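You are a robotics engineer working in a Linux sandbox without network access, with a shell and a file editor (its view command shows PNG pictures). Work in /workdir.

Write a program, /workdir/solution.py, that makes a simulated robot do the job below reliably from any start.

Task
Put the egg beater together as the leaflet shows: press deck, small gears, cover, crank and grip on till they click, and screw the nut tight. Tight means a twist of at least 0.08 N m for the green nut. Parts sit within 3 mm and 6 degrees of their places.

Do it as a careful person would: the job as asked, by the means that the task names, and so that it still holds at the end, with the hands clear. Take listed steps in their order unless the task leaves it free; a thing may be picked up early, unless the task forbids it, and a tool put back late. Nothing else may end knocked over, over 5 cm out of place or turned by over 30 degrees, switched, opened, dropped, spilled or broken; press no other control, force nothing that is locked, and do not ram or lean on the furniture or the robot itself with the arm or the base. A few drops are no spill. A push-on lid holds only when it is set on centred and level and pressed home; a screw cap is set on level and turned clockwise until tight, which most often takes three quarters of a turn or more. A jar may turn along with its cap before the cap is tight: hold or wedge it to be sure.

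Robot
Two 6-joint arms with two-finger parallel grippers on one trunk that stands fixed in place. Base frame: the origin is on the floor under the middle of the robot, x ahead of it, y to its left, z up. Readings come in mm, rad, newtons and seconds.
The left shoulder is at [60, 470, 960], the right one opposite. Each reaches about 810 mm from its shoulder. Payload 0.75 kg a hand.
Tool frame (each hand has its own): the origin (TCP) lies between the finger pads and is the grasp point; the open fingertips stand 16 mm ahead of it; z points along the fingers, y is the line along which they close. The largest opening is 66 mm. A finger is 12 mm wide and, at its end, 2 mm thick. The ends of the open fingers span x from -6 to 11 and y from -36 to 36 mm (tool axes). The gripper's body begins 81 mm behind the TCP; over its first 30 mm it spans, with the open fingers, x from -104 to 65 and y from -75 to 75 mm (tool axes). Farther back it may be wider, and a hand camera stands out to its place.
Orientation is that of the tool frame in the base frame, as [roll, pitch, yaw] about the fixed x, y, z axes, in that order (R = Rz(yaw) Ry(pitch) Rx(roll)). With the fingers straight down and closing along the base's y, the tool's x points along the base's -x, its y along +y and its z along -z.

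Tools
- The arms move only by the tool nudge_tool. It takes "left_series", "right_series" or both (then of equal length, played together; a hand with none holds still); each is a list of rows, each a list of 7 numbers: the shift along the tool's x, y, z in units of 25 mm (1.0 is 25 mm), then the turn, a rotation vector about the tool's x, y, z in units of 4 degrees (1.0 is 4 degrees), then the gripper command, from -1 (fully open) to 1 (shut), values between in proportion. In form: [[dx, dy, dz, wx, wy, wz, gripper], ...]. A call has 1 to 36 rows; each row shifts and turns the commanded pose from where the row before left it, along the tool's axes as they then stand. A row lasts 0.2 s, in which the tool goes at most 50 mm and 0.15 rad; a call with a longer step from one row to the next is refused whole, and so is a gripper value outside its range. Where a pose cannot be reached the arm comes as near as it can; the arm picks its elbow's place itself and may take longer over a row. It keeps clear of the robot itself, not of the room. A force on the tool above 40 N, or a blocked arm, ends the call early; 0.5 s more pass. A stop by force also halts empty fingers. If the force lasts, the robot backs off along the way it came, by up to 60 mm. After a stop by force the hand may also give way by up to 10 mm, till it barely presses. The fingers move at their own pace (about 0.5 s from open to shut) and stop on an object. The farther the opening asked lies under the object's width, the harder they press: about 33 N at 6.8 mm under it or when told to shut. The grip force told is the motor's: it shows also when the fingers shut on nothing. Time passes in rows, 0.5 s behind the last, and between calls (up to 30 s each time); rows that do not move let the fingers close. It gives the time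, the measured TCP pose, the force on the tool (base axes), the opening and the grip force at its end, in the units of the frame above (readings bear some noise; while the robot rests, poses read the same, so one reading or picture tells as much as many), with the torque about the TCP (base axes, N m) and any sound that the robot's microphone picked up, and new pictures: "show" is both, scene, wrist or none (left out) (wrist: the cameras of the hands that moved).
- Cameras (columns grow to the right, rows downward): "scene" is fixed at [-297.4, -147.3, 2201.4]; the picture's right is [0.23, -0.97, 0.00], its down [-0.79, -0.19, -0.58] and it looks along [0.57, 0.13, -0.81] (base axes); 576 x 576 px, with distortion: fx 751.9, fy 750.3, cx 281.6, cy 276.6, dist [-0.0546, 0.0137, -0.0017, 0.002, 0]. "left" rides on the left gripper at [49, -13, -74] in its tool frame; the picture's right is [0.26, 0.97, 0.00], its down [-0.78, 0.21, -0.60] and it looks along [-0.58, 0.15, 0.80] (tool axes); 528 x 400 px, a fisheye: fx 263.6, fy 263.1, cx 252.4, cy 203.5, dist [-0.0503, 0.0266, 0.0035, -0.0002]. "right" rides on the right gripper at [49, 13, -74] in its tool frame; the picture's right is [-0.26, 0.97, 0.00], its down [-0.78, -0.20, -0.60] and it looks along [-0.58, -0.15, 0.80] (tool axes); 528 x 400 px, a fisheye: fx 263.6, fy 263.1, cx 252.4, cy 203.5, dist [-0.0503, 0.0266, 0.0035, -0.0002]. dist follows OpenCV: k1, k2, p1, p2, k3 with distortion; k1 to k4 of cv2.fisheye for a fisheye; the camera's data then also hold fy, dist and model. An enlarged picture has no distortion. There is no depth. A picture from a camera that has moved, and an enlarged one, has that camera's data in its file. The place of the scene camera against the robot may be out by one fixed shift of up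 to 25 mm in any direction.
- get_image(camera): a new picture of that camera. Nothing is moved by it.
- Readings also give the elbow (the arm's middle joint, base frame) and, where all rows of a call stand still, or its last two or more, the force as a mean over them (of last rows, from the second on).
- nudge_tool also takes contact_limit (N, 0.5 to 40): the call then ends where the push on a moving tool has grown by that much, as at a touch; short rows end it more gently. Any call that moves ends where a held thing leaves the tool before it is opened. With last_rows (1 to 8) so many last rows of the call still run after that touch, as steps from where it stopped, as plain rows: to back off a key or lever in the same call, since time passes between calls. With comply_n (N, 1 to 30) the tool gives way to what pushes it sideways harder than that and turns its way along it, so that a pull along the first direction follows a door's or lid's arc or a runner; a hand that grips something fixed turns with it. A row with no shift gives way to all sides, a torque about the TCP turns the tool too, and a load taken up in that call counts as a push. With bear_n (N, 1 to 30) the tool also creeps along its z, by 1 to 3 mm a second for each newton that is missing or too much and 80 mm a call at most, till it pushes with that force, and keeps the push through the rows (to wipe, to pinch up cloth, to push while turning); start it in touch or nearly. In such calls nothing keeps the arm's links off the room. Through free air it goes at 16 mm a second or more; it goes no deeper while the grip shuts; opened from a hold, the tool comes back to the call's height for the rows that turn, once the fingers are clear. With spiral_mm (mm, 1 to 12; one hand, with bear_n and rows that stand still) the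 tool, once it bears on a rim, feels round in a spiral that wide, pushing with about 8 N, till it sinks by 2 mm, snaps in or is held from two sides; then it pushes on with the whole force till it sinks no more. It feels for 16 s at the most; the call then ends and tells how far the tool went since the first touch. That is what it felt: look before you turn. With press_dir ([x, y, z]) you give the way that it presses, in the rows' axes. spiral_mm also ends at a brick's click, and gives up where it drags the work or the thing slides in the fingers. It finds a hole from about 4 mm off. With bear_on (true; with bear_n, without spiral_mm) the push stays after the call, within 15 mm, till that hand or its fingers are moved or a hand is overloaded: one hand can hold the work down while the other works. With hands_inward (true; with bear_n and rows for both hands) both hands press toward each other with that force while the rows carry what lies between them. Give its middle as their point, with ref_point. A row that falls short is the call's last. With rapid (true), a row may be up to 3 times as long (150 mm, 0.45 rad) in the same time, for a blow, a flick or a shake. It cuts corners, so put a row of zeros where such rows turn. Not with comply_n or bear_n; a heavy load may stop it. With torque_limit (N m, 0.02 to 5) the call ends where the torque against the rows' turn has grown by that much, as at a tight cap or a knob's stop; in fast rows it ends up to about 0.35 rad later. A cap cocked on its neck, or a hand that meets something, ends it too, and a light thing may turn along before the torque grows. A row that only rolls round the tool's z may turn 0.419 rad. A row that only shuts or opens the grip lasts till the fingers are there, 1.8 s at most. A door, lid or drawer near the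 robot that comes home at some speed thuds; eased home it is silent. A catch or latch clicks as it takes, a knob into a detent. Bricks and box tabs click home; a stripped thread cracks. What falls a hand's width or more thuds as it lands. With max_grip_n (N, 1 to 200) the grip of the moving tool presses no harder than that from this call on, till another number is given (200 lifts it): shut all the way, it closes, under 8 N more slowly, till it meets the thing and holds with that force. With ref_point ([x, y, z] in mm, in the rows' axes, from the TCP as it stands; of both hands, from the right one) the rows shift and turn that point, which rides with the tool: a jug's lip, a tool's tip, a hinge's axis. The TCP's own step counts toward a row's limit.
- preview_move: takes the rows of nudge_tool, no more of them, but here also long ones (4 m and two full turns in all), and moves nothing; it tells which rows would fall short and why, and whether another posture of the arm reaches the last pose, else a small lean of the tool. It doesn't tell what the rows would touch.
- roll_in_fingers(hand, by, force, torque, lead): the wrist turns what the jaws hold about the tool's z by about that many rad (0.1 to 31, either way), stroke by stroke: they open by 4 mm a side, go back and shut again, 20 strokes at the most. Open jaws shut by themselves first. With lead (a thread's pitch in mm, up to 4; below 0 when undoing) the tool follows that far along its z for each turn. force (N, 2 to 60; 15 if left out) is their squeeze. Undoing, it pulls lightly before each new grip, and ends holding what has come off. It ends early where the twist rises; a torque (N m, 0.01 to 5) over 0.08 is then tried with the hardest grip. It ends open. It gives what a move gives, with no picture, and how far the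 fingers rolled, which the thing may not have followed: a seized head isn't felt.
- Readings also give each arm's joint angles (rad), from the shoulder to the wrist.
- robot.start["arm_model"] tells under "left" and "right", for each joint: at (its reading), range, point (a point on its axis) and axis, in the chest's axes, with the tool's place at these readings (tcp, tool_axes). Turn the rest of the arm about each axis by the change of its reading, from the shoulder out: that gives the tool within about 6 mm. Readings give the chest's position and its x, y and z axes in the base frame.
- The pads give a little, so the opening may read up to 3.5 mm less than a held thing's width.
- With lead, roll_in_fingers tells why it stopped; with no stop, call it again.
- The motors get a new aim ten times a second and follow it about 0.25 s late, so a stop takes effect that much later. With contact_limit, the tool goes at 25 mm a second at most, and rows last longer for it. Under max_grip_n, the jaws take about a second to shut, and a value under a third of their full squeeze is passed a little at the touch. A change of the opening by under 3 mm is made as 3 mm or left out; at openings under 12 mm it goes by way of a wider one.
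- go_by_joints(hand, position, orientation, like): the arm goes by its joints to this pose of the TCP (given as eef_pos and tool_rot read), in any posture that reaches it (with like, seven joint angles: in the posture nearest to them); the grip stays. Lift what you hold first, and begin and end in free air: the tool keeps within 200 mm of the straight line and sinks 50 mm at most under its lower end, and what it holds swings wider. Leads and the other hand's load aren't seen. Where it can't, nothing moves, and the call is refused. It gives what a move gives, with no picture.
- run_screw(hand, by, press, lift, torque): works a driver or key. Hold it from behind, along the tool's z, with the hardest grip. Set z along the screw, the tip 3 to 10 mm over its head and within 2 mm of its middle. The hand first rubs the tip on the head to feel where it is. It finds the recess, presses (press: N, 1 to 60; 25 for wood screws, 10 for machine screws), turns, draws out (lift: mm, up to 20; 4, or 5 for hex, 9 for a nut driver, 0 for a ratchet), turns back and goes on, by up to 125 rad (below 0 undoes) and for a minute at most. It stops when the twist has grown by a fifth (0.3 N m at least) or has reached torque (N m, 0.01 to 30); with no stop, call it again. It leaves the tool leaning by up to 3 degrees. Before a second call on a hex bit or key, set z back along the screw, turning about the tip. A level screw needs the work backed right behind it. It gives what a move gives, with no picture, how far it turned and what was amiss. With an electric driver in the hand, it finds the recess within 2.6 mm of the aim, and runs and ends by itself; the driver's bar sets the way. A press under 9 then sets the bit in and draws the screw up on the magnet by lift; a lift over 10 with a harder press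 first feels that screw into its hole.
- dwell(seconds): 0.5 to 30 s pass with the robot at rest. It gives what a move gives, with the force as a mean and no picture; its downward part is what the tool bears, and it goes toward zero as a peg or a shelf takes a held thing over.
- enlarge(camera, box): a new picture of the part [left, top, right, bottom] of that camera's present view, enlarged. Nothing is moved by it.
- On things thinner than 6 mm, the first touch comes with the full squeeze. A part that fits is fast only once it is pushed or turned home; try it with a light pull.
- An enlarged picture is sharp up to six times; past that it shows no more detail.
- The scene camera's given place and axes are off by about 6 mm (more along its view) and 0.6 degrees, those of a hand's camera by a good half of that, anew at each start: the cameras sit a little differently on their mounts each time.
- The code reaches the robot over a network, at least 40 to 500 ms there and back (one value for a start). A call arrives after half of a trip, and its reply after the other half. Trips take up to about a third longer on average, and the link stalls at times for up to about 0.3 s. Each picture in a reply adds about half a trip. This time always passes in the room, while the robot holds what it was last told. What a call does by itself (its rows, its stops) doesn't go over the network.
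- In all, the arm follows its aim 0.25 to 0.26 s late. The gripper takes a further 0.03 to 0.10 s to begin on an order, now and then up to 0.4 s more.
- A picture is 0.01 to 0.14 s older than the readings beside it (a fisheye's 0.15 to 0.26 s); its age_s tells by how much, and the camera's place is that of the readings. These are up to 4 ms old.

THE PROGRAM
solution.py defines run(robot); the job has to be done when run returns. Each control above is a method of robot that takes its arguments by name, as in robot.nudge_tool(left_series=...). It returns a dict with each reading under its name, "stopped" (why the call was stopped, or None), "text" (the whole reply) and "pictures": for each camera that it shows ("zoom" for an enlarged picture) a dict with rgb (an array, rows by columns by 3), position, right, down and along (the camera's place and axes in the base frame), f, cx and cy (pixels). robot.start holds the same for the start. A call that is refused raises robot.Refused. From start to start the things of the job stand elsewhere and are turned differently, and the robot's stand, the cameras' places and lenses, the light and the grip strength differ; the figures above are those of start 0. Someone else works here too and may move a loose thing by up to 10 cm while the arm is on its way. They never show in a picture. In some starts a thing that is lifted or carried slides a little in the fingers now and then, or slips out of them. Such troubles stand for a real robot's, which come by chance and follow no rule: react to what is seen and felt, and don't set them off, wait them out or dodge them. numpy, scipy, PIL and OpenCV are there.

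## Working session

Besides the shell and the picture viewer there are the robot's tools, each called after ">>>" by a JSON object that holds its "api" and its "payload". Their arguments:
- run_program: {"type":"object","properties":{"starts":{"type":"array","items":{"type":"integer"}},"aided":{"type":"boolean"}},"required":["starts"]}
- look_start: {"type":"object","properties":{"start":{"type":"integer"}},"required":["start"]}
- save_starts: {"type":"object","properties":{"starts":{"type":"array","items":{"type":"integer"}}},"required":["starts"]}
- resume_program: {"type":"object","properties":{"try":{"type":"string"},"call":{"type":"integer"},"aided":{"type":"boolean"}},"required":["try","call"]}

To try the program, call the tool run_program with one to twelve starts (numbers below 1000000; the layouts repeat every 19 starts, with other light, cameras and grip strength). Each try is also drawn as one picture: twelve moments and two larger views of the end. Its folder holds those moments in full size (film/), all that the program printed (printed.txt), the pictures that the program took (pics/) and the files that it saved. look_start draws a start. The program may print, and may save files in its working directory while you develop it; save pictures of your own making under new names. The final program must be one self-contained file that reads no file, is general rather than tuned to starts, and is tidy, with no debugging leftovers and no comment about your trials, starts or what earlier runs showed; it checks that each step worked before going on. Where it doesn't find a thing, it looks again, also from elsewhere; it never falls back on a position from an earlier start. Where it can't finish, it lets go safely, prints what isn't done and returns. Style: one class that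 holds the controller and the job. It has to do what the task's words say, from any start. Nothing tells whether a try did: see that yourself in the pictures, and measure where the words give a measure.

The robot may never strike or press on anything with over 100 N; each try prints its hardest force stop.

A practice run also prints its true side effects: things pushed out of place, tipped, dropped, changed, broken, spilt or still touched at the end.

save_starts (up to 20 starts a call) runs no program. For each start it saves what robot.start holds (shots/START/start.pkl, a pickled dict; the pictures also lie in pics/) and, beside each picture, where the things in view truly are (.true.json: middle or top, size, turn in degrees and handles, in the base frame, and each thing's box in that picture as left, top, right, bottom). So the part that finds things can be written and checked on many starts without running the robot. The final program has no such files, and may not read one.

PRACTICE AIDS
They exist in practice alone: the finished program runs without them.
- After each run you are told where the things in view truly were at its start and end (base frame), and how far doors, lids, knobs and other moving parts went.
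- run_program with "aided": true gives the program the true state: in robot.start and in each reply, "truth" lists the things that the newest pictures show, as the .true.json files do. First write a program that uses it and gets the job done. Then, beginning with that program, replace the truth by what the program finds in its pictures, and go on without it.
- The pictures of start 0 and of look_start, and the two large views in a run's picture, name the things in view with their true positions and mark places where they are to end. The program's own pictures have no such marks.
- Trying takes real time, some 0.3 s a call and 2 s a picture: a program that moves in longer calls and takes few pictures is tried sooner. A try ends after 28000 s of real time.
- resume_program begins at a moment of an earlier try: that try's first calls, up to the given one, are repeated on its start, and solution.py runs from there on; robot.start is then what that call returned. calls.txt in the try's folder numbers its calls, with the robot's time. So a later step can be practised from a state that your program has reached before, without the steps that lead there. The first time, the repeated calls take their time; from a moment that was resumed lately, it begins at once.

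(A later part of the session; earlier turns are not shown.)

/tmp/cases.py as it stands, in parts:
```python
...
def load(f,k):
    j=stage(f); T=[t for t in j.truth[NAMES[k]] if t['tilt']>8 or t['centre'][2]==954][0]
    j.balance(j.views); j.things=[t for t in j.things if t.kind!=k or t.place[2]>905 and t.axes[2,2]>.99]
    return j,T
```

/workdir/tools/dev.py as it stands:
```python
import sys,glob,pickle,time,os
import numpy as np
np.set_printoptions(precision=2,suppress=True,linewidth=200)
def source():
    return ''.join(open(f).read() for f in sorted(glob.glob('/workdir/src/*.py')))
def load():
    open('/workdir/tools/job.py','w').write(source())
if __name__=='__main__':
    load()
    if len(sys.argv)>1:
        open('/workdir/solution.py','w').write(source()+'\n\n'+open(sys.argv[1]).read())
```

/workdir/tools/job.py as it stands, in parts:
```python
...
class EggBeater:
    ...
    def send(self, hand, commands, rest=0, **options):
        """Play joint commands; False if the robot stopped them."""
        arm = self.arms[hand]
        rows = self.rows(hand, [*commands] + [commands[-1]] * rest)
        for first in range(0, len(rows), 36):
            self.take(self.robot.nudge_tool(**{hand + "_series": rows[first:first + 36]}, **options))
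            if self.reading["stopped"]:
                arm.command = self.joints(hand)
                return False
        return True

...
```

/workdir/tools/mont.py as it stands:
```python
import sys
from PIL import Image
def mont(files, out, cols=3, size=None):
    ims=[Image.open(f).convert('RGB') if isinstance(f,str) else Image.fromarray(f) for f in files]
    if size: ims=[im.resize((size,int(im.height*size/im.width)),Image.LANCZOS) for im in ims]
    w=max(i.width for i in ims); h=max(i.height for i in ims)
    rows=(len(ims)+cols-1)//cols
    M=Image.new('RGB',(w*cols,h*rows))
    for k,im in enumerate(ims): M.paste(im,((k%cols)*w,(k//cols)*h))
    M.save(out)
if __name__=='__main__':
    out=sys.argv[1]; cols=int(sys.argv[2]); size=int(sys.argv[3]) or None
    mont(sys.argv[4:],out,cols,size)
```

View /workdir/runs/036_start115/film.png

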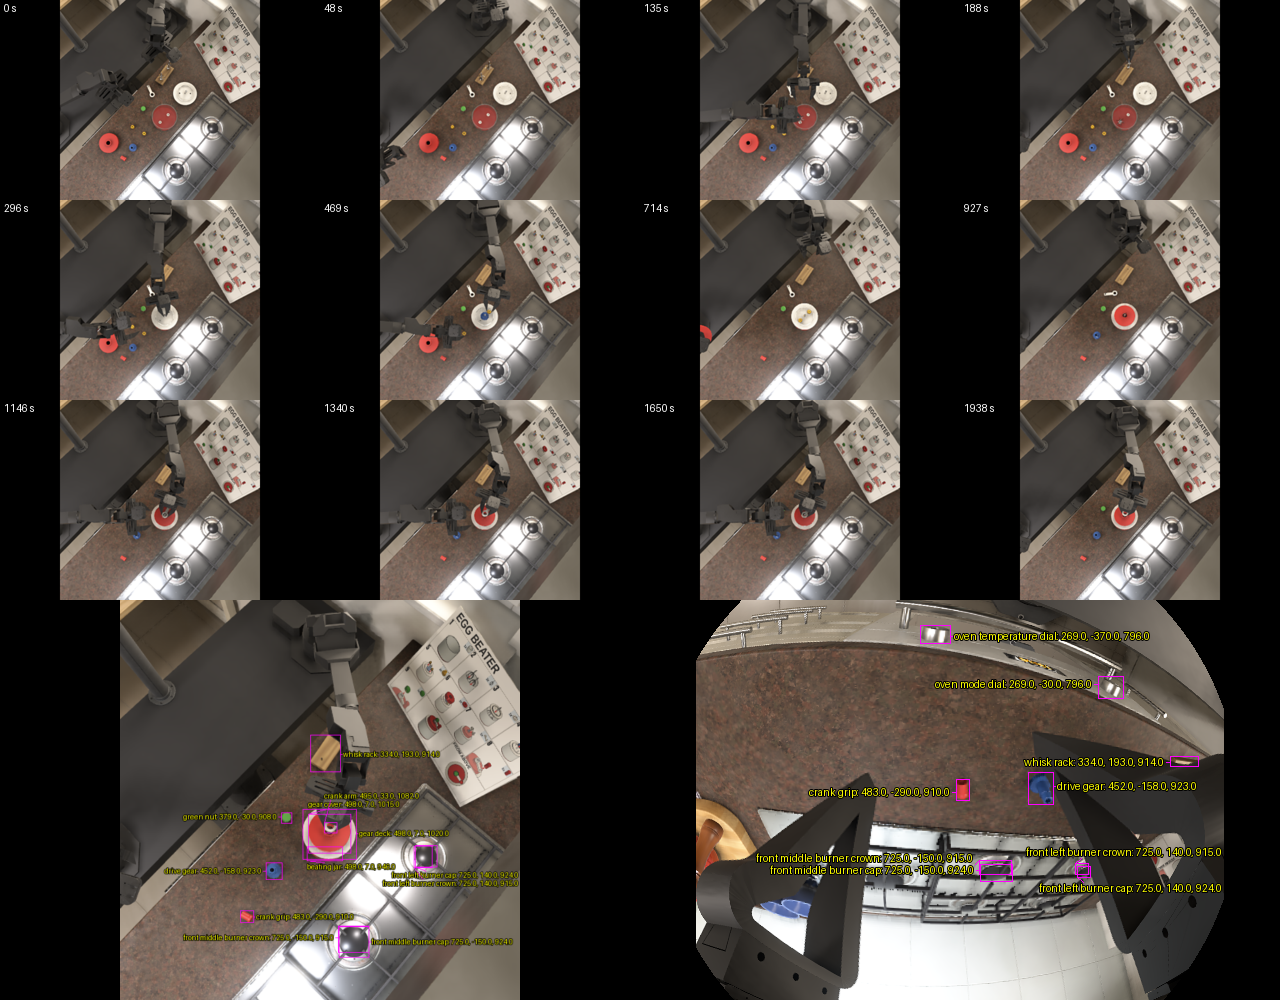

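>>> {"api": "save_starts", "payload": {"starts": [112,114,115]}}

```text
shots/112: start.pkl, pics/000_scene.true.json, pics/000_right.true.json, pics/000_left.true.json
shots/114: start.pkl, pics/000_scene.true.json, pics/000_right.true.json, pics/000_left.true.json
shots/115: start.pkl, pics/000_scene.true.json, pics/000_right.true.json, pics/000_left.true.json
```

```bash
cd /workdir/runs/036_start115/pics; python3 /workdir/tools/mont.py /tmp/m1.png 4 300 390_zoom.png 405_zoom.png 406_zoom.png 414_zoom.png 415_zoom.png 434_zoom.png 435_zoom.png 481_zoom.png 482_zoom.png 541_zoom.png 561_zoom.png 592_zoom.png; cd ..; sed -n 355,405p calls.txt | tr '\n' ';' | sed 's/ s / /g; s/nudge_tool/n/g'
```

```text
355 547.7 n;356 549.2 n;357 553.9 n;358 560.9 n;359 561.9 go_by_joints;360 562.8 n;361 566.7 n;362 567.6 go_by_joints;363 568.6 n;364 568.8 enlarge;365 569.2 enlarge;366 573.5 n;367 574.5 n;368 575.5 n;369 576.5 n;370 577.5 n;371 578.4 n;372 578.6 enlarge;373 578.9 enlarge;374 583.3 n;375 584.2 n;376 585.1 n;377 586.1 n;378 587.2 n;379 588.1 n;380 589.0 n;381 590.2 n;382 591.1 n;383 592.1 n;384 593.0 n;385 594.0 n;386 594.9 n;387 595.8 n;388 596.8 n;389 597.8 n;390 598.7 n;391 600.9 n;392 601.1 enlarge;393 601.5 enlarge;394 608.0 n;395 609.5 n;396 613.7 n;397 616.1 n;398 617.1 go_by_joints;399 618.6 n;400 618.9 get_image;401 620.8 n;402 621.8 go_by_joints;403 623.3 n;404 623.5 get_image;405 625.2 n;
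```

View /tmp/m1.png

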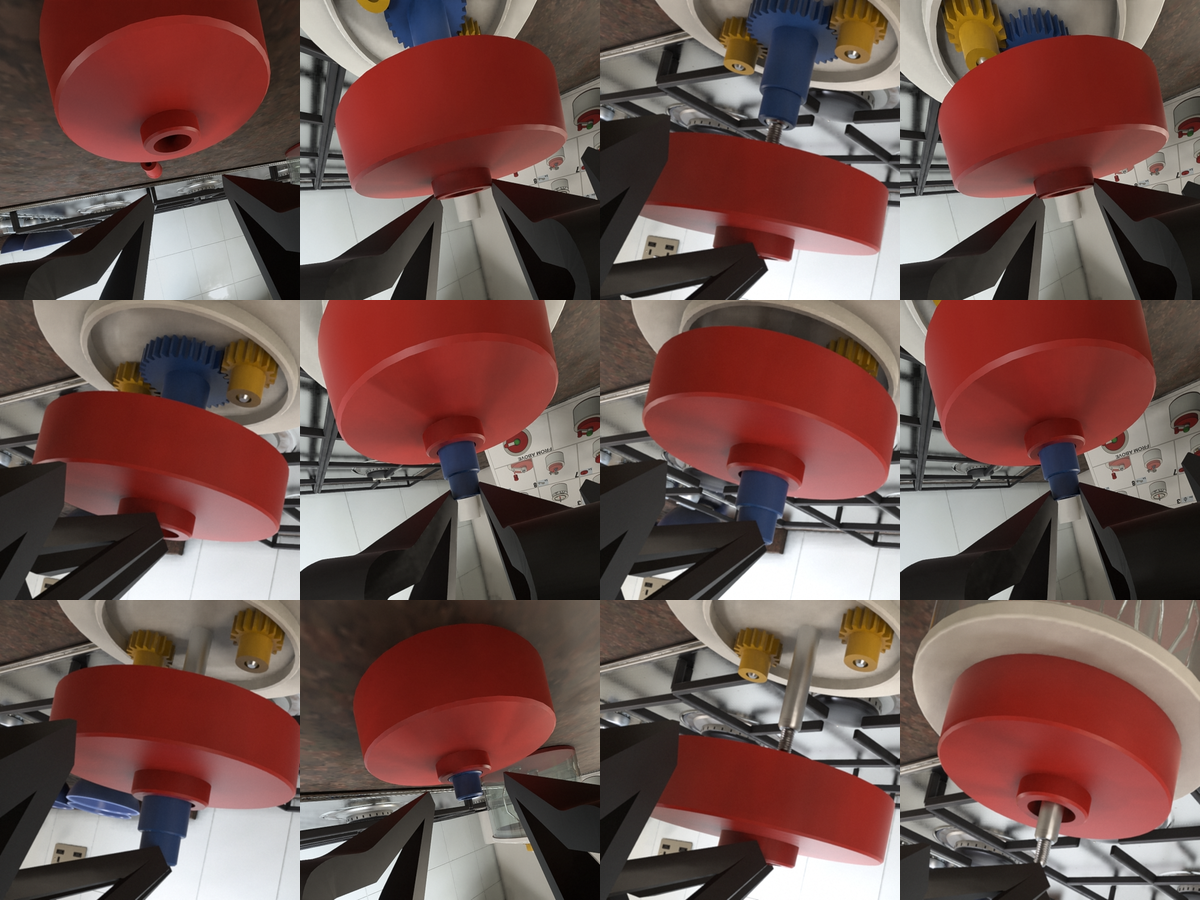

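```bash
cd /workdir; export OMP_NUM_THREADS=1; cat tools/off.py; python3 - <<'EOF'
import sys,glob,pickle; sys.path.insert(0,'/workdir/tools')
from devjob import *
for d in sorted({p.rsplit('/',1)[0] for p in glob.glob('runs/02[7-8]*/stage*.pkl')}):
    out=[]
    for p in sorted(glob.glob(d+'/stage*.pkl')):
        s=pickle.load(open(p,'rb')); out.append(f"{p[-8:-4]}:{s['built'][-1].kind}/{len(s['views'])}")
    print(d,' '.join(out))
EOF
for n in 112 114; do ls runs/036_start$n/pics/*.png | xargs -n1 basename | sort -n | tr '\n' ' ' | sed 's/.png//g; s/_zoom/z/g; s/_left/L/g; s/_right/R/g' | cut -c300-700; echo; done
```

```text
import sys; sys.path.insert(0,'/workdir/tools')
from devjob import *
def restore(run,n,shot=None,survey=None):
    """offline controller from a survey pkl (and the state of a later shot)"""
    d=f'/workdir/runs/{run}_start{n}/'
    st=pickle.load(open(f'/workdir/shots/{n%19}/start.pkl','rb'))
    j=EggBeater(Record(start=st))
    k=pickle.load(open(survey and d+survey or sorted(glob.glob(d+'survey*.pkl'))[0],'rb')); j.arms=k['arms']; j.take_stock(k['views']); j.views=k['views']; j.truth=k['truth']
    if shot:
        s=pickle.load(open(glob.glob(d+shot+'*.pkl')[0],'rb')); j.arms=s['arms']; j.things=s['things']; j.built=s['built']; j.parts=list(j.things); j.views=s['views']
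        for h,_,o in s['views'][0].arms: j.reading[h+'_grip_width']=o
    return j

def stage(path):
    """offline controller as it stood at a stage survey"""
    n=int(path.split('_start')[1].split('/')[0]); st=pickle.load(open(f'/workdir/shots/{n%19}/start.pkl','rb'))
    j=EggBeater(Record(start=st)); vars(j).update(pickle.load(open(path,'rb'))); return j
runs/028_start16 0156:whisk/15 0265:whisk/15 0377:deck/15 0493:drive/15 0602:gear/15 0718:gear/15 0825:cover/15 0961:crank/15 1071:grip/15 1115:grip/8 1149:grip/8 1231:grip/15 1338:nut/15
runs/028_start18 0161:whisk/15 0270:whisk/15 0388:deck/15 0517:drive/15 0586:drive/15 0697:gear/15 0832:gear/15 0947:cover/15 1063:crank/15 1174:grip/15 1276:nut/15
runs/028_start5 0192:whisk/15 0306:whisk/15 0425:deck/15 0541:drive/15 0656:gear/15 0767:gear/15 0882:cover/15 1001:crank/15 1113:grip/15 1214:nut/15
runs/028_start8 0159:whisk/15 0268:whisk/15 0382:deck/15 0511:drive/15 0627:gear/15 0744:gear/15 0856:cover/15 0967:crank/15 1099:grip/15 1206:nut/15
 395z 399z 414z 415z 418z 419z 448z 449z 454z 481z 493L 497L 501L 505L 509L 513L 518L 522L 527R 531R 535R 539R 543R 548R 552R 558z 570z 571z 574z 575z 600z 601z 605z 628z 643z 644z 649z 650z 679z 680z 685z 699z 700z 704z 705z 725z 726z 732z 734z 759z 779z 798z 815z 837z 861z 880z 897z 916z 935z 952z 968z 987z 1009z 1025z 1044z 1061z 1079z 1098z 1115z 1132z 1152z 

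 388z 393z 410z 411z 417z 418z 445z 446z 451z 480z 494z 495z 503R 507R 511R 515R 519R 523R 528R 536z 537z 541z 542z 571z 572z 576z 581z 606z 626z 627z 632z 633z 656z 657z 663z 676z 677z 679z 680z 695z 696z 701z 704z 721z 736z 756z 771z 791z 811z 827z 841z 861z 879z 898z 914z 929z 944z 958z 974z 991z 1005z 1020z 1034z 1053z 1069z 1086z 1105z 1128z 1142z 1161z 
```

```bash
cd /workdir; wc -l src/*.py solution.py; cmp solution.py tools/final_v5.py && echo same; cat src/e_hand.py
```

```text
   182 src/a_head.py
   429 src/a_shapes.py
   258 src/b_arm.py
   113 src/b_plan.py
   143 src/c_cal.py
   206 src/c_find.py
   117 src/d_choose.py
   248 src/e_hand.py
   102 src/e_nut.py
   151 src/f_job.py
  1922 solution.py
  3871 total
same

    # ---- Taking and holding ----

    def locate(self, hand, thing):
        """Fit a loose part to an enlarged picture."""
        views = [self.zoom(hand, part_points(thing), 10)]
        period = SHAPES[thing.kind].period
        spins = yaws(min(period, 0.3), max(min(period / 8, 0.03), 0.01))
        if is_lying(thing):
            spins = np.r_[yaws(0.4, 0.04), yaws(0.4, 0.04) + np.pi * UP]
        search(views, [thing], self.things, (7, 7, 0))
        search(views, [thing], self.things, (2, 2, 0.8), spins)
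        rise, tilt = (1.0, 0.04) if thing.fallen else (0.3, 0.01 * (thing.kind == "whisk"))
        found = fit(views, [([thing], middle(thing), [2, 2, rise, tilt, tilt, 0.05])], self.things)
        self.show("locate", views, [thing], found)
        if share(found) < LOOKS[thing.kind].plain:
            raise Trouble(f"the {thing.kind} is not where it was")

    def take_up(self, hand, thing, grasp):
        """Take a part and lift it a little; False if from close by it turns out to lie otherwise."""
        arm, spec = self.arms[hand], PARTS[thing.kind]
        place, planned = self.grasp_pose(thing, grasp)
        arm.grip = 1 - (spec.width + 12) / 33
        thing.tried.append((hand, grasp))
        self.travel(hand, *self.raised(hand, place, planned, place[2] + 24)[-1], rest=2)
        self.locate(hand, thing)
        place, axes = self.grasp_pose(thing, grasp)
        if axes[:, 1] @ planned[:, 1] < 0.9:
            return False
        self.move(hand, (place + 7 * UP, axes))
        self.settle(hand, place + 3 * UP, axes, 1.0)
        self.settle(hand, place, axes, 0.6)
        self.pinch(hand, thing)
        print(f"took the {thing.kind}: {self.opening(hand):.1f} wide")
        tcp, tool = self.pose(hand)
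        arm.load, arm.hold = thing, ((thing.place - tcp) @ tool, tool.T @ thing.axes)
        arm.hold[0][1] -= (arm.hold[0] + spec.height * arm.hold[1][:, 2])[1]
        self.move(hand, *self.raised(hand, tcp, tool, tcp[2] + 22), step=6)
        return True

    def pinch(self, hand, thing):
        """Shut the fingers on a part, and open them again if their opening is not the part's width."""
        width = PARTS[thing.kind].width
        if abs(self.set_grip(hand, 0) - width + 1.5) > 2.8:
            self.set_grip(hand, width + 12)
            raise Trouble(f"the {hand} hand got no proper hold of the {thing.kind}")

    def check_hold(self, hand):
        """Make sure by the fingers' opening that the load is between them."""
        arm = self.arms[hand]
        if arm.load is not None and self.opening(hand) < 2:
            self.things = [thing for thing in self.things if thing is not arm.load]
            kind, arm.load = arm.load.kind, None
            raise Trouble(f"the {kind} has slipped from the {hand} hand")

    def let_go(self, hand, margin=7):
        """Open the fingers a little and draw them away."""
        self.arms[hand].load = None
        self.set_grip(hand, self.opening(hand) + 1.5 + margin)
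        tcp, tool = self.pose(hand)
        self.move(hand, *self.raised(hand, tcp, tool, tcp[2] + 30), step=6)

    def carry_pose(self, hand, place, axes):
        """The tool's pose that gives its load this pose."""
        hold = self.arms[hand].hold
        return place - axes @ hold[1].T @ hold[0], axes @ hold[1].T

    def put_down(self, hand, *pose):
        """Put the load down on the worktop, in this pose."""
        arm = self.arms[hand]
        place, axes = self.carry_pose(hand, *pose)
        self.travel(hand, place + 20 * UP, axes)
        self.settle(hand, place + 6 * UP, axes, 1.0)
        self.sink(hand, place, axes, EASY)
        self.relax(hand)
        arm.load.place[2], arm.load.axes = pose[0][2], pose[1]
        self.let_go(hand, 14)

    def put_away(self, hand):
        """Stand the load on the handiest free spot of the worktop."""
        thing = self.arms[hand].load
        spots = self.free_spots(part(thing.kind, thing.place + 12 * UP))[:12]
        goals = [goal for spot in spots for goal in self.goals(thing, spot, SPINS[::2], 20)]
        poses = [self.carry_pose(hand, goal.place + 3 * UP, goal.axes) for goal in goals]
        merits = [self.ease(hand, *pose, thing, 20, 16) for pose in poses]
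        if max(merits, default=-np.inf) == -np.inf:
            raise Trouble(f"there is no place for the {thing.kind}")
        goal = goals[np.argmax(merits)]
        self.put_down(hand, goal.place, goal.axes)

    # ---- Setting on ----

    @staticmethod
    def spot(site, height):
        """The point at a height over the worktop on the axis of a site, which is (host, x)."""
        host, x = site
        return host.place + host.axes @ [x, 0, height - PARTS[host.kind].seat]

    def centre(self, thing):
        """Take a whisk to stand in the middle of its hole in the deck, or the crank to be on the post."""
        (deck,) = self.every("deck")
        places = [self.spot((deck, x), PARTS[thing.kind].seat) for x in (0, *SIDES)]
        thing.place = min(places, key=lambda place: np.linalg.norm(place - thing.place))
        thing.axes = deck.axes @ turn(bearing(thing.axes[:, 0] @ deck.axes) * UP)

    def aligned(self, hand, site, height):
        """The tool's pose that holds its load upright over a site, with its foot at this height."""
        load = self.arms[hand].load
        axes = upright(load)
        if load.kind == "deck":
            axes = turn(wrap(bearing(site[0].axes[:, 0]) - bearing(axes[:, 0]), np.pi) * UP) @ axes
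        return self.carry_pose(hand, self.spot(site, height), axes)

    def watch(self, hand, spot, poses):
        """Bring a hand's camera to where it sees a spot from the side, clear of the other hand at some poses."""
        busy = cKDTree(np.concatenate([self.body(OTHER[hand], pose) for pose in poses]))
        facing = bearing(sum(axes[:, 2] for _, axes in poses))
        best = -np.inf, None
        for azimuth in self.azimuth(hand, spot) + np.arange(-40, 41, 10) * DEG:
            for down in np.array([12, 22, 32]) * DEG:
                for distance in (150, 180, 210, 250, 300):
                    axes = leaning(70 * DEG - down, azimuth)
                    eye = spot - distance * (np.cos(down) * heading(azimuth) - np.sin(down) * UP)
                    place = eye - axes @ self.arms[hand].mount[0]
                    front = spot - 14 * heading(azimuth) + 5 * STAR
                    hidden = np.any([hidden_by(thing, front, eye) for thing in self.built], 0).mean()
                    merit = abs(np.sin(azimuth - facing)) - distance / 300 - abs(down - 22 * DEG) - hidden
                    if merit > best[0] and self.posture(hand, place, axes) is not None:
                        points = self.body(hand, (place, axes), 66)
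                        if min(self.clearance(points), busy.query(points)[0].min() - 16) > 24:
                            best = merit, (place, axes)
        if best[1] is None:
            raise Trouble(f"the {hand} camera cannot be brought near")
        self.arms[hand].grip = -1.0
        self.travel(hand, *best[1])

    def sight(self, hand, thing, site, reach):
        """Fit a part at or near its site, and the beater, to close views of both cameras."""
        arm, host = self.arms[hand], site[0]
        pin = self.spot(site, PARTS[thing.kind].gate)
        span = np.r_[part_points(thing), pin + 25 * STAR]
        views = [self.zoom(side, span, 2) for side in (hand, OTHER[hand])]
        tcp, tool = self.pose(hand)
        loose = [host] * (host.kind == "crank" or host.kind == "whisk" and arm.load is not None)
        rigid = [other for other in self.built if not among(other, loose) and other is not thing]
        period = SHAPES[thing.kind].period
        if period:
            spins = yaws(1.0 if thing.kind == "crank" else min(period, 0.4), min(period / 8, 0.03))
            search(views[:1], [thing], self.things, (reach, reach, 0), spins, views[0].axes, thing.place)
        groups = [([thing], tcp + tool @ TIP if arm.load else middle(thing), [1.5, 1.5, 1.5, 0.03, 0.03, 0.03]),
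                  (rigid, pin, [2, 2, 1.5, 0.005, 0.005, 0.03])]
        for within in (reach + 2, 4):
            glances = [[glance(view, things, self.things, within) for view in views] for things in ([thing], rigid)]
            triangulate(views, [[thing], rigid], glances)
            fit(views, groups, self.things, WIDTHS[:6])
            if loose:
                self.centre(host)
        search(views, [thing], self.things, (1.5, 1.5, reach + 2), axes=views[0].axes)
        if host.kind == "whisk" and loose:
            search(views, self.built, self.things, (0.4, 0.4, 0), yaws(0.5, 0.02), pivot=self.every("deck")[0].place)
        if loose:
            search(views, loose, self.things, (1.2, 1.2, 0), yaws(1.0 if host.kind == "crank" else 0.1, 0.02),
                   pivot=self.every("deck")[0].place)
            groups.append((loose, pin, [0.8, 0.8, 0.5, 0.003, 0.003, 0.03]))
        found = fit(views, groups, self.things, WIDTHS[4:])
        self.show("sight", views, [thing, *self.built], found)
        if share(found[1]) < SEEN:
            raise Trouble("the jar is not where it was")
        if share(found[0]) < LOOKS[thing.kind].plain:
            raise Trouble(f"the {thing.kind} is not where it should be")
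        if arm.load:
            arm.hold = (thing.place - tcp) @ tool, tool.T @ thing.axes

    def sink(self, hand, place, axes, force, gate=5.0):
        """Go straight down toward a pose till a click or a push; how far above it the hand stays.

        The push is an easy one down to the gate, a height over the pose, and full only near the end.
        """
        push, heard, trim = 0.0, len(self.sounds), np.zeros(6)
        height = self.pose(hand)[0][2]
        while len(self.sounds) == heard and height > place[2] - 8:
            now = self.joints(hand)
            depth = 0.5 if push else np.clip(height - place[2], 1.5, 4.0)
            goal = np.r_[place[:2] + trim[:2], height - depth], turn(trim[3:]) @ axes
            joints = self.line(hand, now, [goal], 99)[-1]
            lags = self.lags(hand, joints)
            lag = np.where([0, 1, 1, 0, 0, 0], lags[1], lags.mean(0)) if push else np.where(joints < now, *lags)
            if not self.send(hand, [joints - lag - self.bend(hand, now, push)]):
                break
            before, height = height, self.pose(hand)[0][2]
            self.trace("sink", hand, place, axes, push)
            limit = force if height - place[2] < 5 else min(force, GUIDED) if height - place[2] < gate else EASY
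            if push > EASY:
                trim += 0.5 * apart((place, axes), self.pose(hand))
            if before - height > 2.5:
                push = 0.0
            elif before - height < 0.5 and push >= limit:
                break
            elif before - height < 0.5 or push > EASY:
                push = min(limit, push + max(1.5, 0.3 * min(push, 10)))
        self.check_hold(hand)
        return height - place[2]

    def relax(self, hand):
        """Stop pushing."""
        now = self.joints(hand)
        self.send(hand, [now - self.lags(hand, now).mean(0)])

    def bring(self, hand, site, axes):
        """Carry the load over a site, and bring the other hand's camera to watch."""
        spec = PARTS[self.arms[hand].load.kind]
        place, axes = self.carry_pose(hand, self.spot(site, spec.entry), axes)
        self.travel(hand, place, axes)
        self.watch(OTHER[hand], self.spot(site, spec.gate + (35 if spec.gate < 50 else -5)),
                   [(place + rise * UP, axes) for rise in range(-75, 26, 25)])

    def aim(self, hand, site):
        """Bring the load's hole close over the site's pin, and measure how the two stand."""
        arm = self.arms[hand]
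        spec = PARTS[arm.load.kind]
        self.sight(hand, arm.load, site, 5)
        self.move(hand, self.aligned(hand, site, max(spec.gate + 7, arm.load.place[2] - TOP - 60)))
        self.settle(hand, *self.aligned(hand, site, spec.gate + 5), 0.8, arm.hold[0])
        self.sight(hand, arm.load, site, 3)

    def set_on(self, hand, site):
        """Set the load on its site and press it home; after two misses, try a little to each side."""
        arm = self.arms[hand]
        kind, spec = arm.load.kind, PARTS[arm.load.kind]
        heard = len(self.sounds)
        for attempt in range(5):
            self.aim(hand, site)
            place, axes = self.aligned(hand, site, spec.seat)
            place += 1.5 * (attempt > 1) * heading(120 * DEG * attempt)
            depth = spec.gate - spec.seat
            self.settle(hand, place + (depth + 2.5) * UP, axes, 0.5, arm.hold[0])
            left = self.sink(hand, place, axes, FIRM if spec.clicks else 2 * EASY, depth - 6)
            self.relax(hand)
            if any("snap" in sound for sound in self.sounds[heard:]) if spec.clicks else left < 2.5:
                return
            self.move(hand, self.aligned(hand, site, spec.gate + 7), step=5)
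        raise Trouble(f"the {kind} does not go home")

    def show(self, *_):
        pass

    def trace(self, *_):
        pass
```

```bash
cd /workdir; cat src/f_job.py
```

```text
    # ---- The job ----

    def seats(self, thing, site):
        """The poses that a part may have on its site."""
        spec, spins = PARTS[thing.kind], SPINS
        if thing.kind == "deck":
            spins = bearing(site[0].axes[:, 0]) - bearing(upright(thing)[:, 0]) + np.array([0, np.pi])
        goals = self.goals(thing, self.spot(site, spec.seat), spins, spec.entry - spec.seat)
        if thing.kind == "crank":
            nearer = min(HANDS, key=lambda hand: np.linalg.norm(site[0].place - self.arms[hand].shoulder))
            aside = -100 * DEG if nearer == "left" else 100 * DEG
            for goal in goals:
                goal.merit = -(wrap(bearing(goal.axes[:, 0]) - aside) / (20 * DEG)) ** 2
        return goals

    def fetch(self, thing, site):
        """Take a part, unless it is in hand, and bring it over its site; the hand that holds it."""
        for hand, arm in self.arms.items():
            if arm.load is thing:
                self.bring(hand, site, arm.way.tool @ arm.hold[1])
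                return hand
        if not among(thing, self.things):
            raise Trouble(f"the {thing.kind} is not seen")
        for _ in range(5):
            way = self.plan(thing, lambda thing: self.seats(thing, site))
            print("PLAN", thing.kind, way.hand, np.round(np.array(way.grasp) / DEG), way.goal.rise, round(way.ease, 1))
            self.arms[way.hand].way = way
            if self.take_up(way.hand, thing, way.grasp):
                if way.goal.rise:
                    return self.fetch(thing, site)
                self.put_down(way.hand, way.goal.place, way.tool @ self.arms[way.hand].hold[1])
        raise Trouble(f"the {thing.kind} cannot be taken the right way round")

    def note_home(self, thing, site):
        """Count a part to the beater, and stop looking for edges that are now hidden or may have turned."""
        if site[0].kind in ("whisk", "crank"):
            self.centre(site[0])
        thing.place = self.spot(site, PARTS[thing.kind].seat)
        thing.axes = upright(thing)
        if thing.kind == "deck":
            for other in self.built:
                other.floor = 97 - PARTS[other.kind].seat
        if thing.kind in ("drive", "gear"):
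            thing.floor = 9
        if not among(thing, self.built):
            self.built.append(thing)

    def put_on(self, thing, site):
        """Fetch a part, set it on its site, let it go and make sure that it is home."""
        if among(thing, self.built):
            return
        spec = PARTS[thing.kind]
        hand = self.fetch(thing, site)
        self.set_on(hand, site)
        self.let_go(hand)
        try:
            self.sight(hand, thing, site, 3)
            offset = thing.place - self.spot(site, spec.seat)
            print("home?", np.round(offset, 1))
            if np.linalg.norm(offset * [0.45, 0.45, 1]) > 2.5 or thing.axes[2, 2] < np.cos(5 * DEG):
                raise Trouble(f"the {thing.kind} is not home")
            self.note_home(thing, site)
        finally:
            if spec.clicks:
                self.note_home(thing, site)
        self.trace_done(thing)

    def persist(self, step, *arguments):
        """Do a step; if it goes wrong, look at everything anew, each time from elsewhere, and try again.

        Every other time, a part that is still in hand is put down, to be taken afresh.
        """
        for attempt in range(8):
            try:
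                if attempt:
                    self.take_stock(self.survey(attempt - 1))
                for hand, arm in self.arms.items():
                    if arm.load is not None and attempt % 2 == 0:
                        self.put_away(hand)
                return step(*arguments)
            except Trouble as trouble:
                print(f"{trouble}; looking again")
                self.trace_trouble()
                last = trouble
        raise last

    def put_both_on(self, things, sites):
        """Set two like parts on their sites, each on the one that suits it better."""
        def worth(order):
            return sum(max(self.choose(thing, self.picks(thing), self.seats(thing, site), {}).ease, -20)
                       for thing, site in zip(order, sites))
        for thing, site in zip(max(things, things[::-1], key=worth), sites):
            self.persist(self.put_on, thing, site)

    def get_ready(self):
        """Calibrate both arms and find the parts."""
        for hand in HANDS:
            self.synchronise(hand, self.joints(hand) - self.lags(hand, self.joints(hand))[0])
        for attempt in range(4):
            try:
                views = self.survey(attempt)
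                self.calibrate(views)
                self.trace_survey(views)
                return self.take_stock(views)
            except Trouble as trouble:
                print(f"{trouble}; looking again")
                last = trouble
        raise last

    def assemble(self):
        (jar,), (deck,), (crank,), whisks = map(self.every, ("jar", "deck", "crank", "whisk"))
        pins = [(jar, x) for x in SIDES]
        pins.sort(key=lambda pin: -np.linalg.norm(self.spot(pin, 0) - self.arms["left"].shoulder))
        self.put_both_on(whisks, pins)
        self.persist(self.put_on, deck, (jar, 0))
        for whisk in whisks:
            self.centre(whisk)
        self.persist(self.put_on, *self.every("drive"), (deck, 0))
        self.put_both_on(self.every("gear"), [(whisk, 0) for whisk in whisks])
        self.persist(self.put_on, *self.every("cover"), (deck, 0))
        self.persist(self.put_on, crank, (deck, 0))
        self.persist(self.put_on, *self.every("grip"), (crank, 50))
        self.persist(self.put_on, *self.every("nut"), (deck, 0))
        self.persist(self.tighten, *self.every("nut"), (deck, 0))

    def wind_up(self):
        """Put down whatever is still held, and draw both hands clear."""
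        for hand, arm in self.arms.items():
            try:
                if arm.load is not None:
                    self.put_away(hand)
                self.park(hand)
            except Trouble as trouble:
                print(f"While clearing up, {trouble}.")

    def work(self):
        try:
            self.get_ready()
            self.assemble()
            print("The egg beater is together and its nut is tight.")
        except (Trouble, self.robot.Refused) as trouble:
            missing = [thing.kind for thing in self.parts if thing.kind != "rack" and not among(thing, self.built)]
            print(f"Given up: {trouble}. Not put on: {', '.join(missing) or 'nothing'}. The nut is not tight.")
        finally:
            self.wind_up()

    def trace_done(self, *_):
        pass

    trace_trouble = trace_survey = trace_shared = trace_done
```

```bash
cd /workdir; cat src/c_find.py
```

```text
    # ---- Finding the parts ----

    @staticmethod
    def layers(views, points):
        """The logarithm of the colours that each view shows at a grid of points."""
        return np.ma.array([np.log(sample(view.rgb, project(view, points)) + np.float32(8)) for view in views],
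                           mask=[np.dstack([widen(~shown(view, points), 3)] * 3) for view in views])

    def balance(self, views):
        """Note the colour in which each view shows the worktop."""
        layers = self.layers(views, GRID[160:360:4, 170:900:4]).reshape(len(views), -1, 3)
        grounds = np.ma.median(layers, 1, keepdims=True)
        for _ in range(3):
            common = np.ma.median(layers - grounds, 0)
            grounds = np.ma.median(layers - common + np.ma.median(common, 0), 1, keepdims=True)
        for view, ground in zip(views, grounds.filled(4)):
            view.ground = ground

    def tints(self, views, points):
        """Redness, blueness and lightness against the worktop, as most views show them at a grid of points."""
        layers = self.layers(views, points) - np.array([view.ground for view in views])[:, None]
        red, green, blue = np.ma.median(layers, 0).filled(-3).transpose(2, 0, 1)
        return np.dstack([red - green, blue - green, (red + green + blue) / 3]).astype(np.float32)

    def map_area(self, tints):
        """Note where the worktop begins, where the hob does and where the leaflet's foot runs."""
        bare = (np.abs(blur(tints, 1.0) + [0, 0, 0.15]) < [0.15, 0.1, 0.5]).all(2)
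        x, y = CELLS[..., 0], CELLS[..., 1]
        share = bare[:, np.abs(y[0] + 130) < 320].mean(1)
        runs = np.cumsum(share < 0.33)
        rows = x[(runs == np.bincount(runs, share).argmax()) & (share >= 0.33), 0]
        rear = (x > rows[-1] - 170) & (x < rows[-1] - 10)
        bands = ((y + 0.4 * x + 1000) / 4).astype(int)[rear]
        left = 4 * np.flatnonzero(np.bincount(bands, bare[rear]) > 60)[-1] - 1000
        self.area = Record(front=rows[0], back=rows[-1] - 8, left=left - 12)

    def inside(self, points, margin):
        """Which points are over the free strip of the worktop, by a margin."""
        x, y = points[..., 0], points[..., 1]
        return (x > self.area.front + margin) & (x < self.area.back - margin) & (y + 0.4 * x < self.area.left - margin)

    @staticmethod
    def likeness(tints, *kinds):
        """How much each cell has the colour of one of these parts, from 0 to 1."""
        return np.max([np.exp(-0.5 * (((tints - LOOKS[kind].tint) / LOOKS[kind].spread) ** 2).sum(2))
                       for kind in kinds], 0)

    @staticmethod
    def patches(likeness, looks):
        """The middles of the best few patches that fill a part's disc and leave a ring round it empty."""
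        radius = np.linalg.norm(np.mgrid[-45:46, -45:46] * 2.0, axis=0)
        disc, ring = radius <= looks.inner, np.abs(radius - looks.outer - 5) < 5
        score = cv2.filter2D(likeness, -1, disc / disc.sum() - 1.5 * ring / ring.sum(),
                             borderType=cv2.BORDER_CONSTANT)
        labels = cv2.connectedComponents(np.uint8(widen(likeness > 0.3, 3)))[1]
        spots = []
        while len(spots) < 3 and score.max() > 0.2:
            peak = CELLS[np.unravel_index(score.argmax(), score.shape)]
            near = np.linalg.norm(CELLS - peak, axis=2)
            patch = np.isin(labels, labels[near <= looks.inner]) & (labels > 0) & (near < 1.6 * looks.outer)
            spots.append(CELLS[patch].mean(0) if looks.outer > 1.5 * looks.inner and patch.any() else peak)
            score[near < 1.6 * looks.outer] = 0
        return spots

    @staticmethod
    def nearest(views, spot):
        """The views that show a spot best."""
        return sorted((view for view in views if shown(view, spot[None])[0]),
                      key=lambda view: np.linalg.norm(view.place - spot))[:7]

    def pin_down(self, things, views, reach, spins=(UP * 0,), free=(3, 3, 0.3, 0, 0, 0.1)):
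        """Fit parts that stand together to the nearest whole pictures; the share of their edges that was found."""
        spot = middle(things[0])
        near = self.nearest(views, spot)
        if len(near) < 2:
            return 0.0
        scene = things + [thing for thing in self.things if thing.kind not in [other.kind for other in things]]
        if len(spins) > 1:
            search(near, things, scene, (reach, reach, 0), spins)
        search(near, things, scene, (reach, reach, 0))
        found = fit(near, [(things, spot, free)], scene, np.geomspace(2, 0.8, 5), 1.5)
        self.show("pin", near[:0], things, found)
        return share(found)

    def key(self, thing, views, height):
        """Turn a part to the two marks, pins or holes, that it has at a height."""
        angles = np.arange(360) * DEG
        rings = np.array([[radius * heading(angle) + height * UP for angle in angles] for radius in (28, 30, 32)])
        tints = self.tints(views, thing.place + rings @ thing.axes.T).mean(0)
        odd = np.linalg.norm((tints - np.median(tints, 0)) * [2, 2, 1], axis=1)
        odd = blur(np.tile(odd[:180] + odd[180:], 3)[None], 10)[0, 180:360]
        thing.axes = thing.axes @ turn(wrap(angles[odd.argmax()], np.pi) * UP)

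    def find_beater(self, views):
        """Find the jar with all that is on it: where it was, or else by the colour of its topmost broad part."""
        jar = self.built[0]
        kinds = [thing.kind for thing in self.built]
        kind, height = next(mark for mark in (("cover", 121), ("drive", 105), ("deck", 97), ("jar", 7))
                            if mark[0] in kinds)
        likeness = self.likeness(self.tints(views, CELLS + height * UP), kind) * self.inside(CELLS, -20)
        for spot in [jar.place, *self.patches(likeness, LOOKS[kind])]:
            moved = [Record(**vars(thing)) for thing in self.built]
            for thing in moved:
                thing.place = thing.place + spot - jar.place
            if self.pin_down(moved, views, 10) > SEEN:
                if kinds == ["jar"]:
                    self.key(moved[0], views, height)
                spins = yaws(2 * np.pi, 0.1) if "crank" in kinds else yaws(np.pi * (len(kinds) > 1), 0.05)
                if self.pin_down(moved, views, 1.5, spins) > 1.5 * SEEN:
                    for thing, found in zip(self.built, moved):
                        thing.place, thing.axes = found.place, found.axes
                    return
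        raise Trouble("the jar is not seen")

    def find(self, thing, views, tints):
        """Find a part at rest on the worktop by its colour and its edges; the share of these that was found."""
        free = self.inside(CELLS, 0)
        for other in self.things:
            free &= distance_to(other, CELLS.reshape(-1, 3) + 3 * UP).reshape(free.shape) > 8
        best = 0.0
        for spot in self.patches(self.likeness(tints, thing.kind) * free, LOOKS[thing.kind]):
            for tilt, height in [(0, 0), *RESTS.get(thing.kind, ())]:
                guess = part(thing.kind, spot + height * UP, turn([0, tilt, 0]))
                guess.place[:2] += (spot - middle(guess))[:2]
                span = 2 * np.pi if tilt else {"crank": 2 * np.pi, "rack": np.pi}.get(thing.kind, 0)
                merit = self.pin_down([guess], views, 10, yaws(span, 0.15))
                if merit > best:
                    best, thing.place, thing.axes = merit, guess.place, guess.axes
            if best > SURE:
                break
        return best

    def find_whisk(self, whisk, views):
        """Find a whisk on a pin of the rack; the share of its edges that was found."""
        for rack in self.every("rack"):
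            for x in (-38, 38):
                whisk.place, whisk.axes = rack.place + rack.axes @ [x, 0, 14], rack.axes
                if all(np.linalg.norm(other.place - whisk.place) > 20 for other in self.things):
                    merit = self.pin_down([whisk], views, 4, yaws(np.pi / 3, 0.1))
                    if merit > 0.4:
                        return merit
        return 0.0

    def strays(self, sought, views):
        """For each cell and level, the share of the views that show a part's colour there before bare worktop."""
        sums = np.zeros((len(LEVELS), *CELLS.shape[:2], 2), np.float32)
        for view in views:
            bare = shown(view, CELLS) & self.inside(CELLS, 5)
            for thing in self.things:
                bare[bare] = ~hidden_by(thing, CELLS[bare], view.place)
            bare = ~widen(~bare, 5)
            like = cv2.dilate(self.likeness(self.tints([view], CELLS), sought.kind), np.ones((4, 4)))
            maps, foot = np.dstack([like * bare, bare]).astype(np.float32), (view.place - CELLS[0, 0])[1::-1] / 2
            for total, part_way in zip(sums, LEVELS / (view.place[2] - TOP)):
                total += cv2.warpAffine(maps, np.c_[(1 - part_way) * np.eye(2), part_way * foot], maps.shape[1::-1])
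        return (sums[..., 0] / (sums[..., 1] + 1)).transpose(1, 2, 0)

    def hunt(self, thing, views, least):
        """Find a part that lies any way up, by more than this share of its edges; False if it is not seen."""
        strays, size, best = self.strays(thing, views), LOOKS[thing.kind].outer, least
        weights = np.clip(4 * strays - 1.4, 0, 1)
        crowd = blur(weights.sum(2), size / 4)
        for _ in range(3):
            near = np.linalg.norm(CELLS - CELLS[np.unravel_index(crowd.argmax(), crowd.shape)], axis=2) < 1.2 * size
            crowd[near] = 0
            if best > max(least, 0.65) or not weights[near].any():
                break
            spot = (weights[near].sum(1) @ CELLS[near] + weights[near].sum(0) @ LEVELS * UP) / weights[near].sum()
            for guess in tumble(self.nearest(views, spot), thing.kind, spot, strays):
                rolls = yaws(SHAPES[thing.kind].period, 0.1)[:, 2:] * guess.axes[:, 2]
                merit = [self.pin_down([guess], views, 2, rolls, [3] * 3 + [0.1] * 3) for _ in range(3)][-1]
                close = np.linalg.norm(middle(guess) - spot) < 1.5 * size
                if merit > best and close and self.clearance(middle(guess)[None]) > 0:
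                    best, thing.place, thing.axes = merit, guess.place, guess.axes
        return best > least

    def every(self, kind):
        return [thing for thing in self.parts if thing.kind == kind]

    def take_stock(self, views):
        """Find the beater in a survey's views and, if both hands took part, all that is still loose."""
        self.balance(views)
        if len({view.hand for view in views}) < 2:
            return self.find_beater(views)
        tints = self.tints(views, CELLS + 7 * UP)
        self.map_area(tints)
        self.things = list(self.built)
        self.find_beater(views)
        doubts = []
        for thing in self.parts:
            if not among(thing, self.things):
                thing.fallen = False
                merit = self.find_whisk(thing, views) if thing.kind == "whisk" else self.find(thing, views, tints)
                if merit > SEEN:
                    self.things.append(thing)
                if merit < (SURE if thing.tried and thing.kind != "whisk" else SEEN):
                    doubts.append((thing, merit))
        for thing, merit in doubts:
            self.things = [other for other in self.things if other is not thing]
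            thing.fallen = self.hunt(thing, views, max(merit + 0.1, 0.47))
            if thing.fallen or merit > SEEN:
                self.things.append(thing)
        for deck in self.every("deck"):
            if not among(deck, self.built):
                self.key(deck, views, 13)
```

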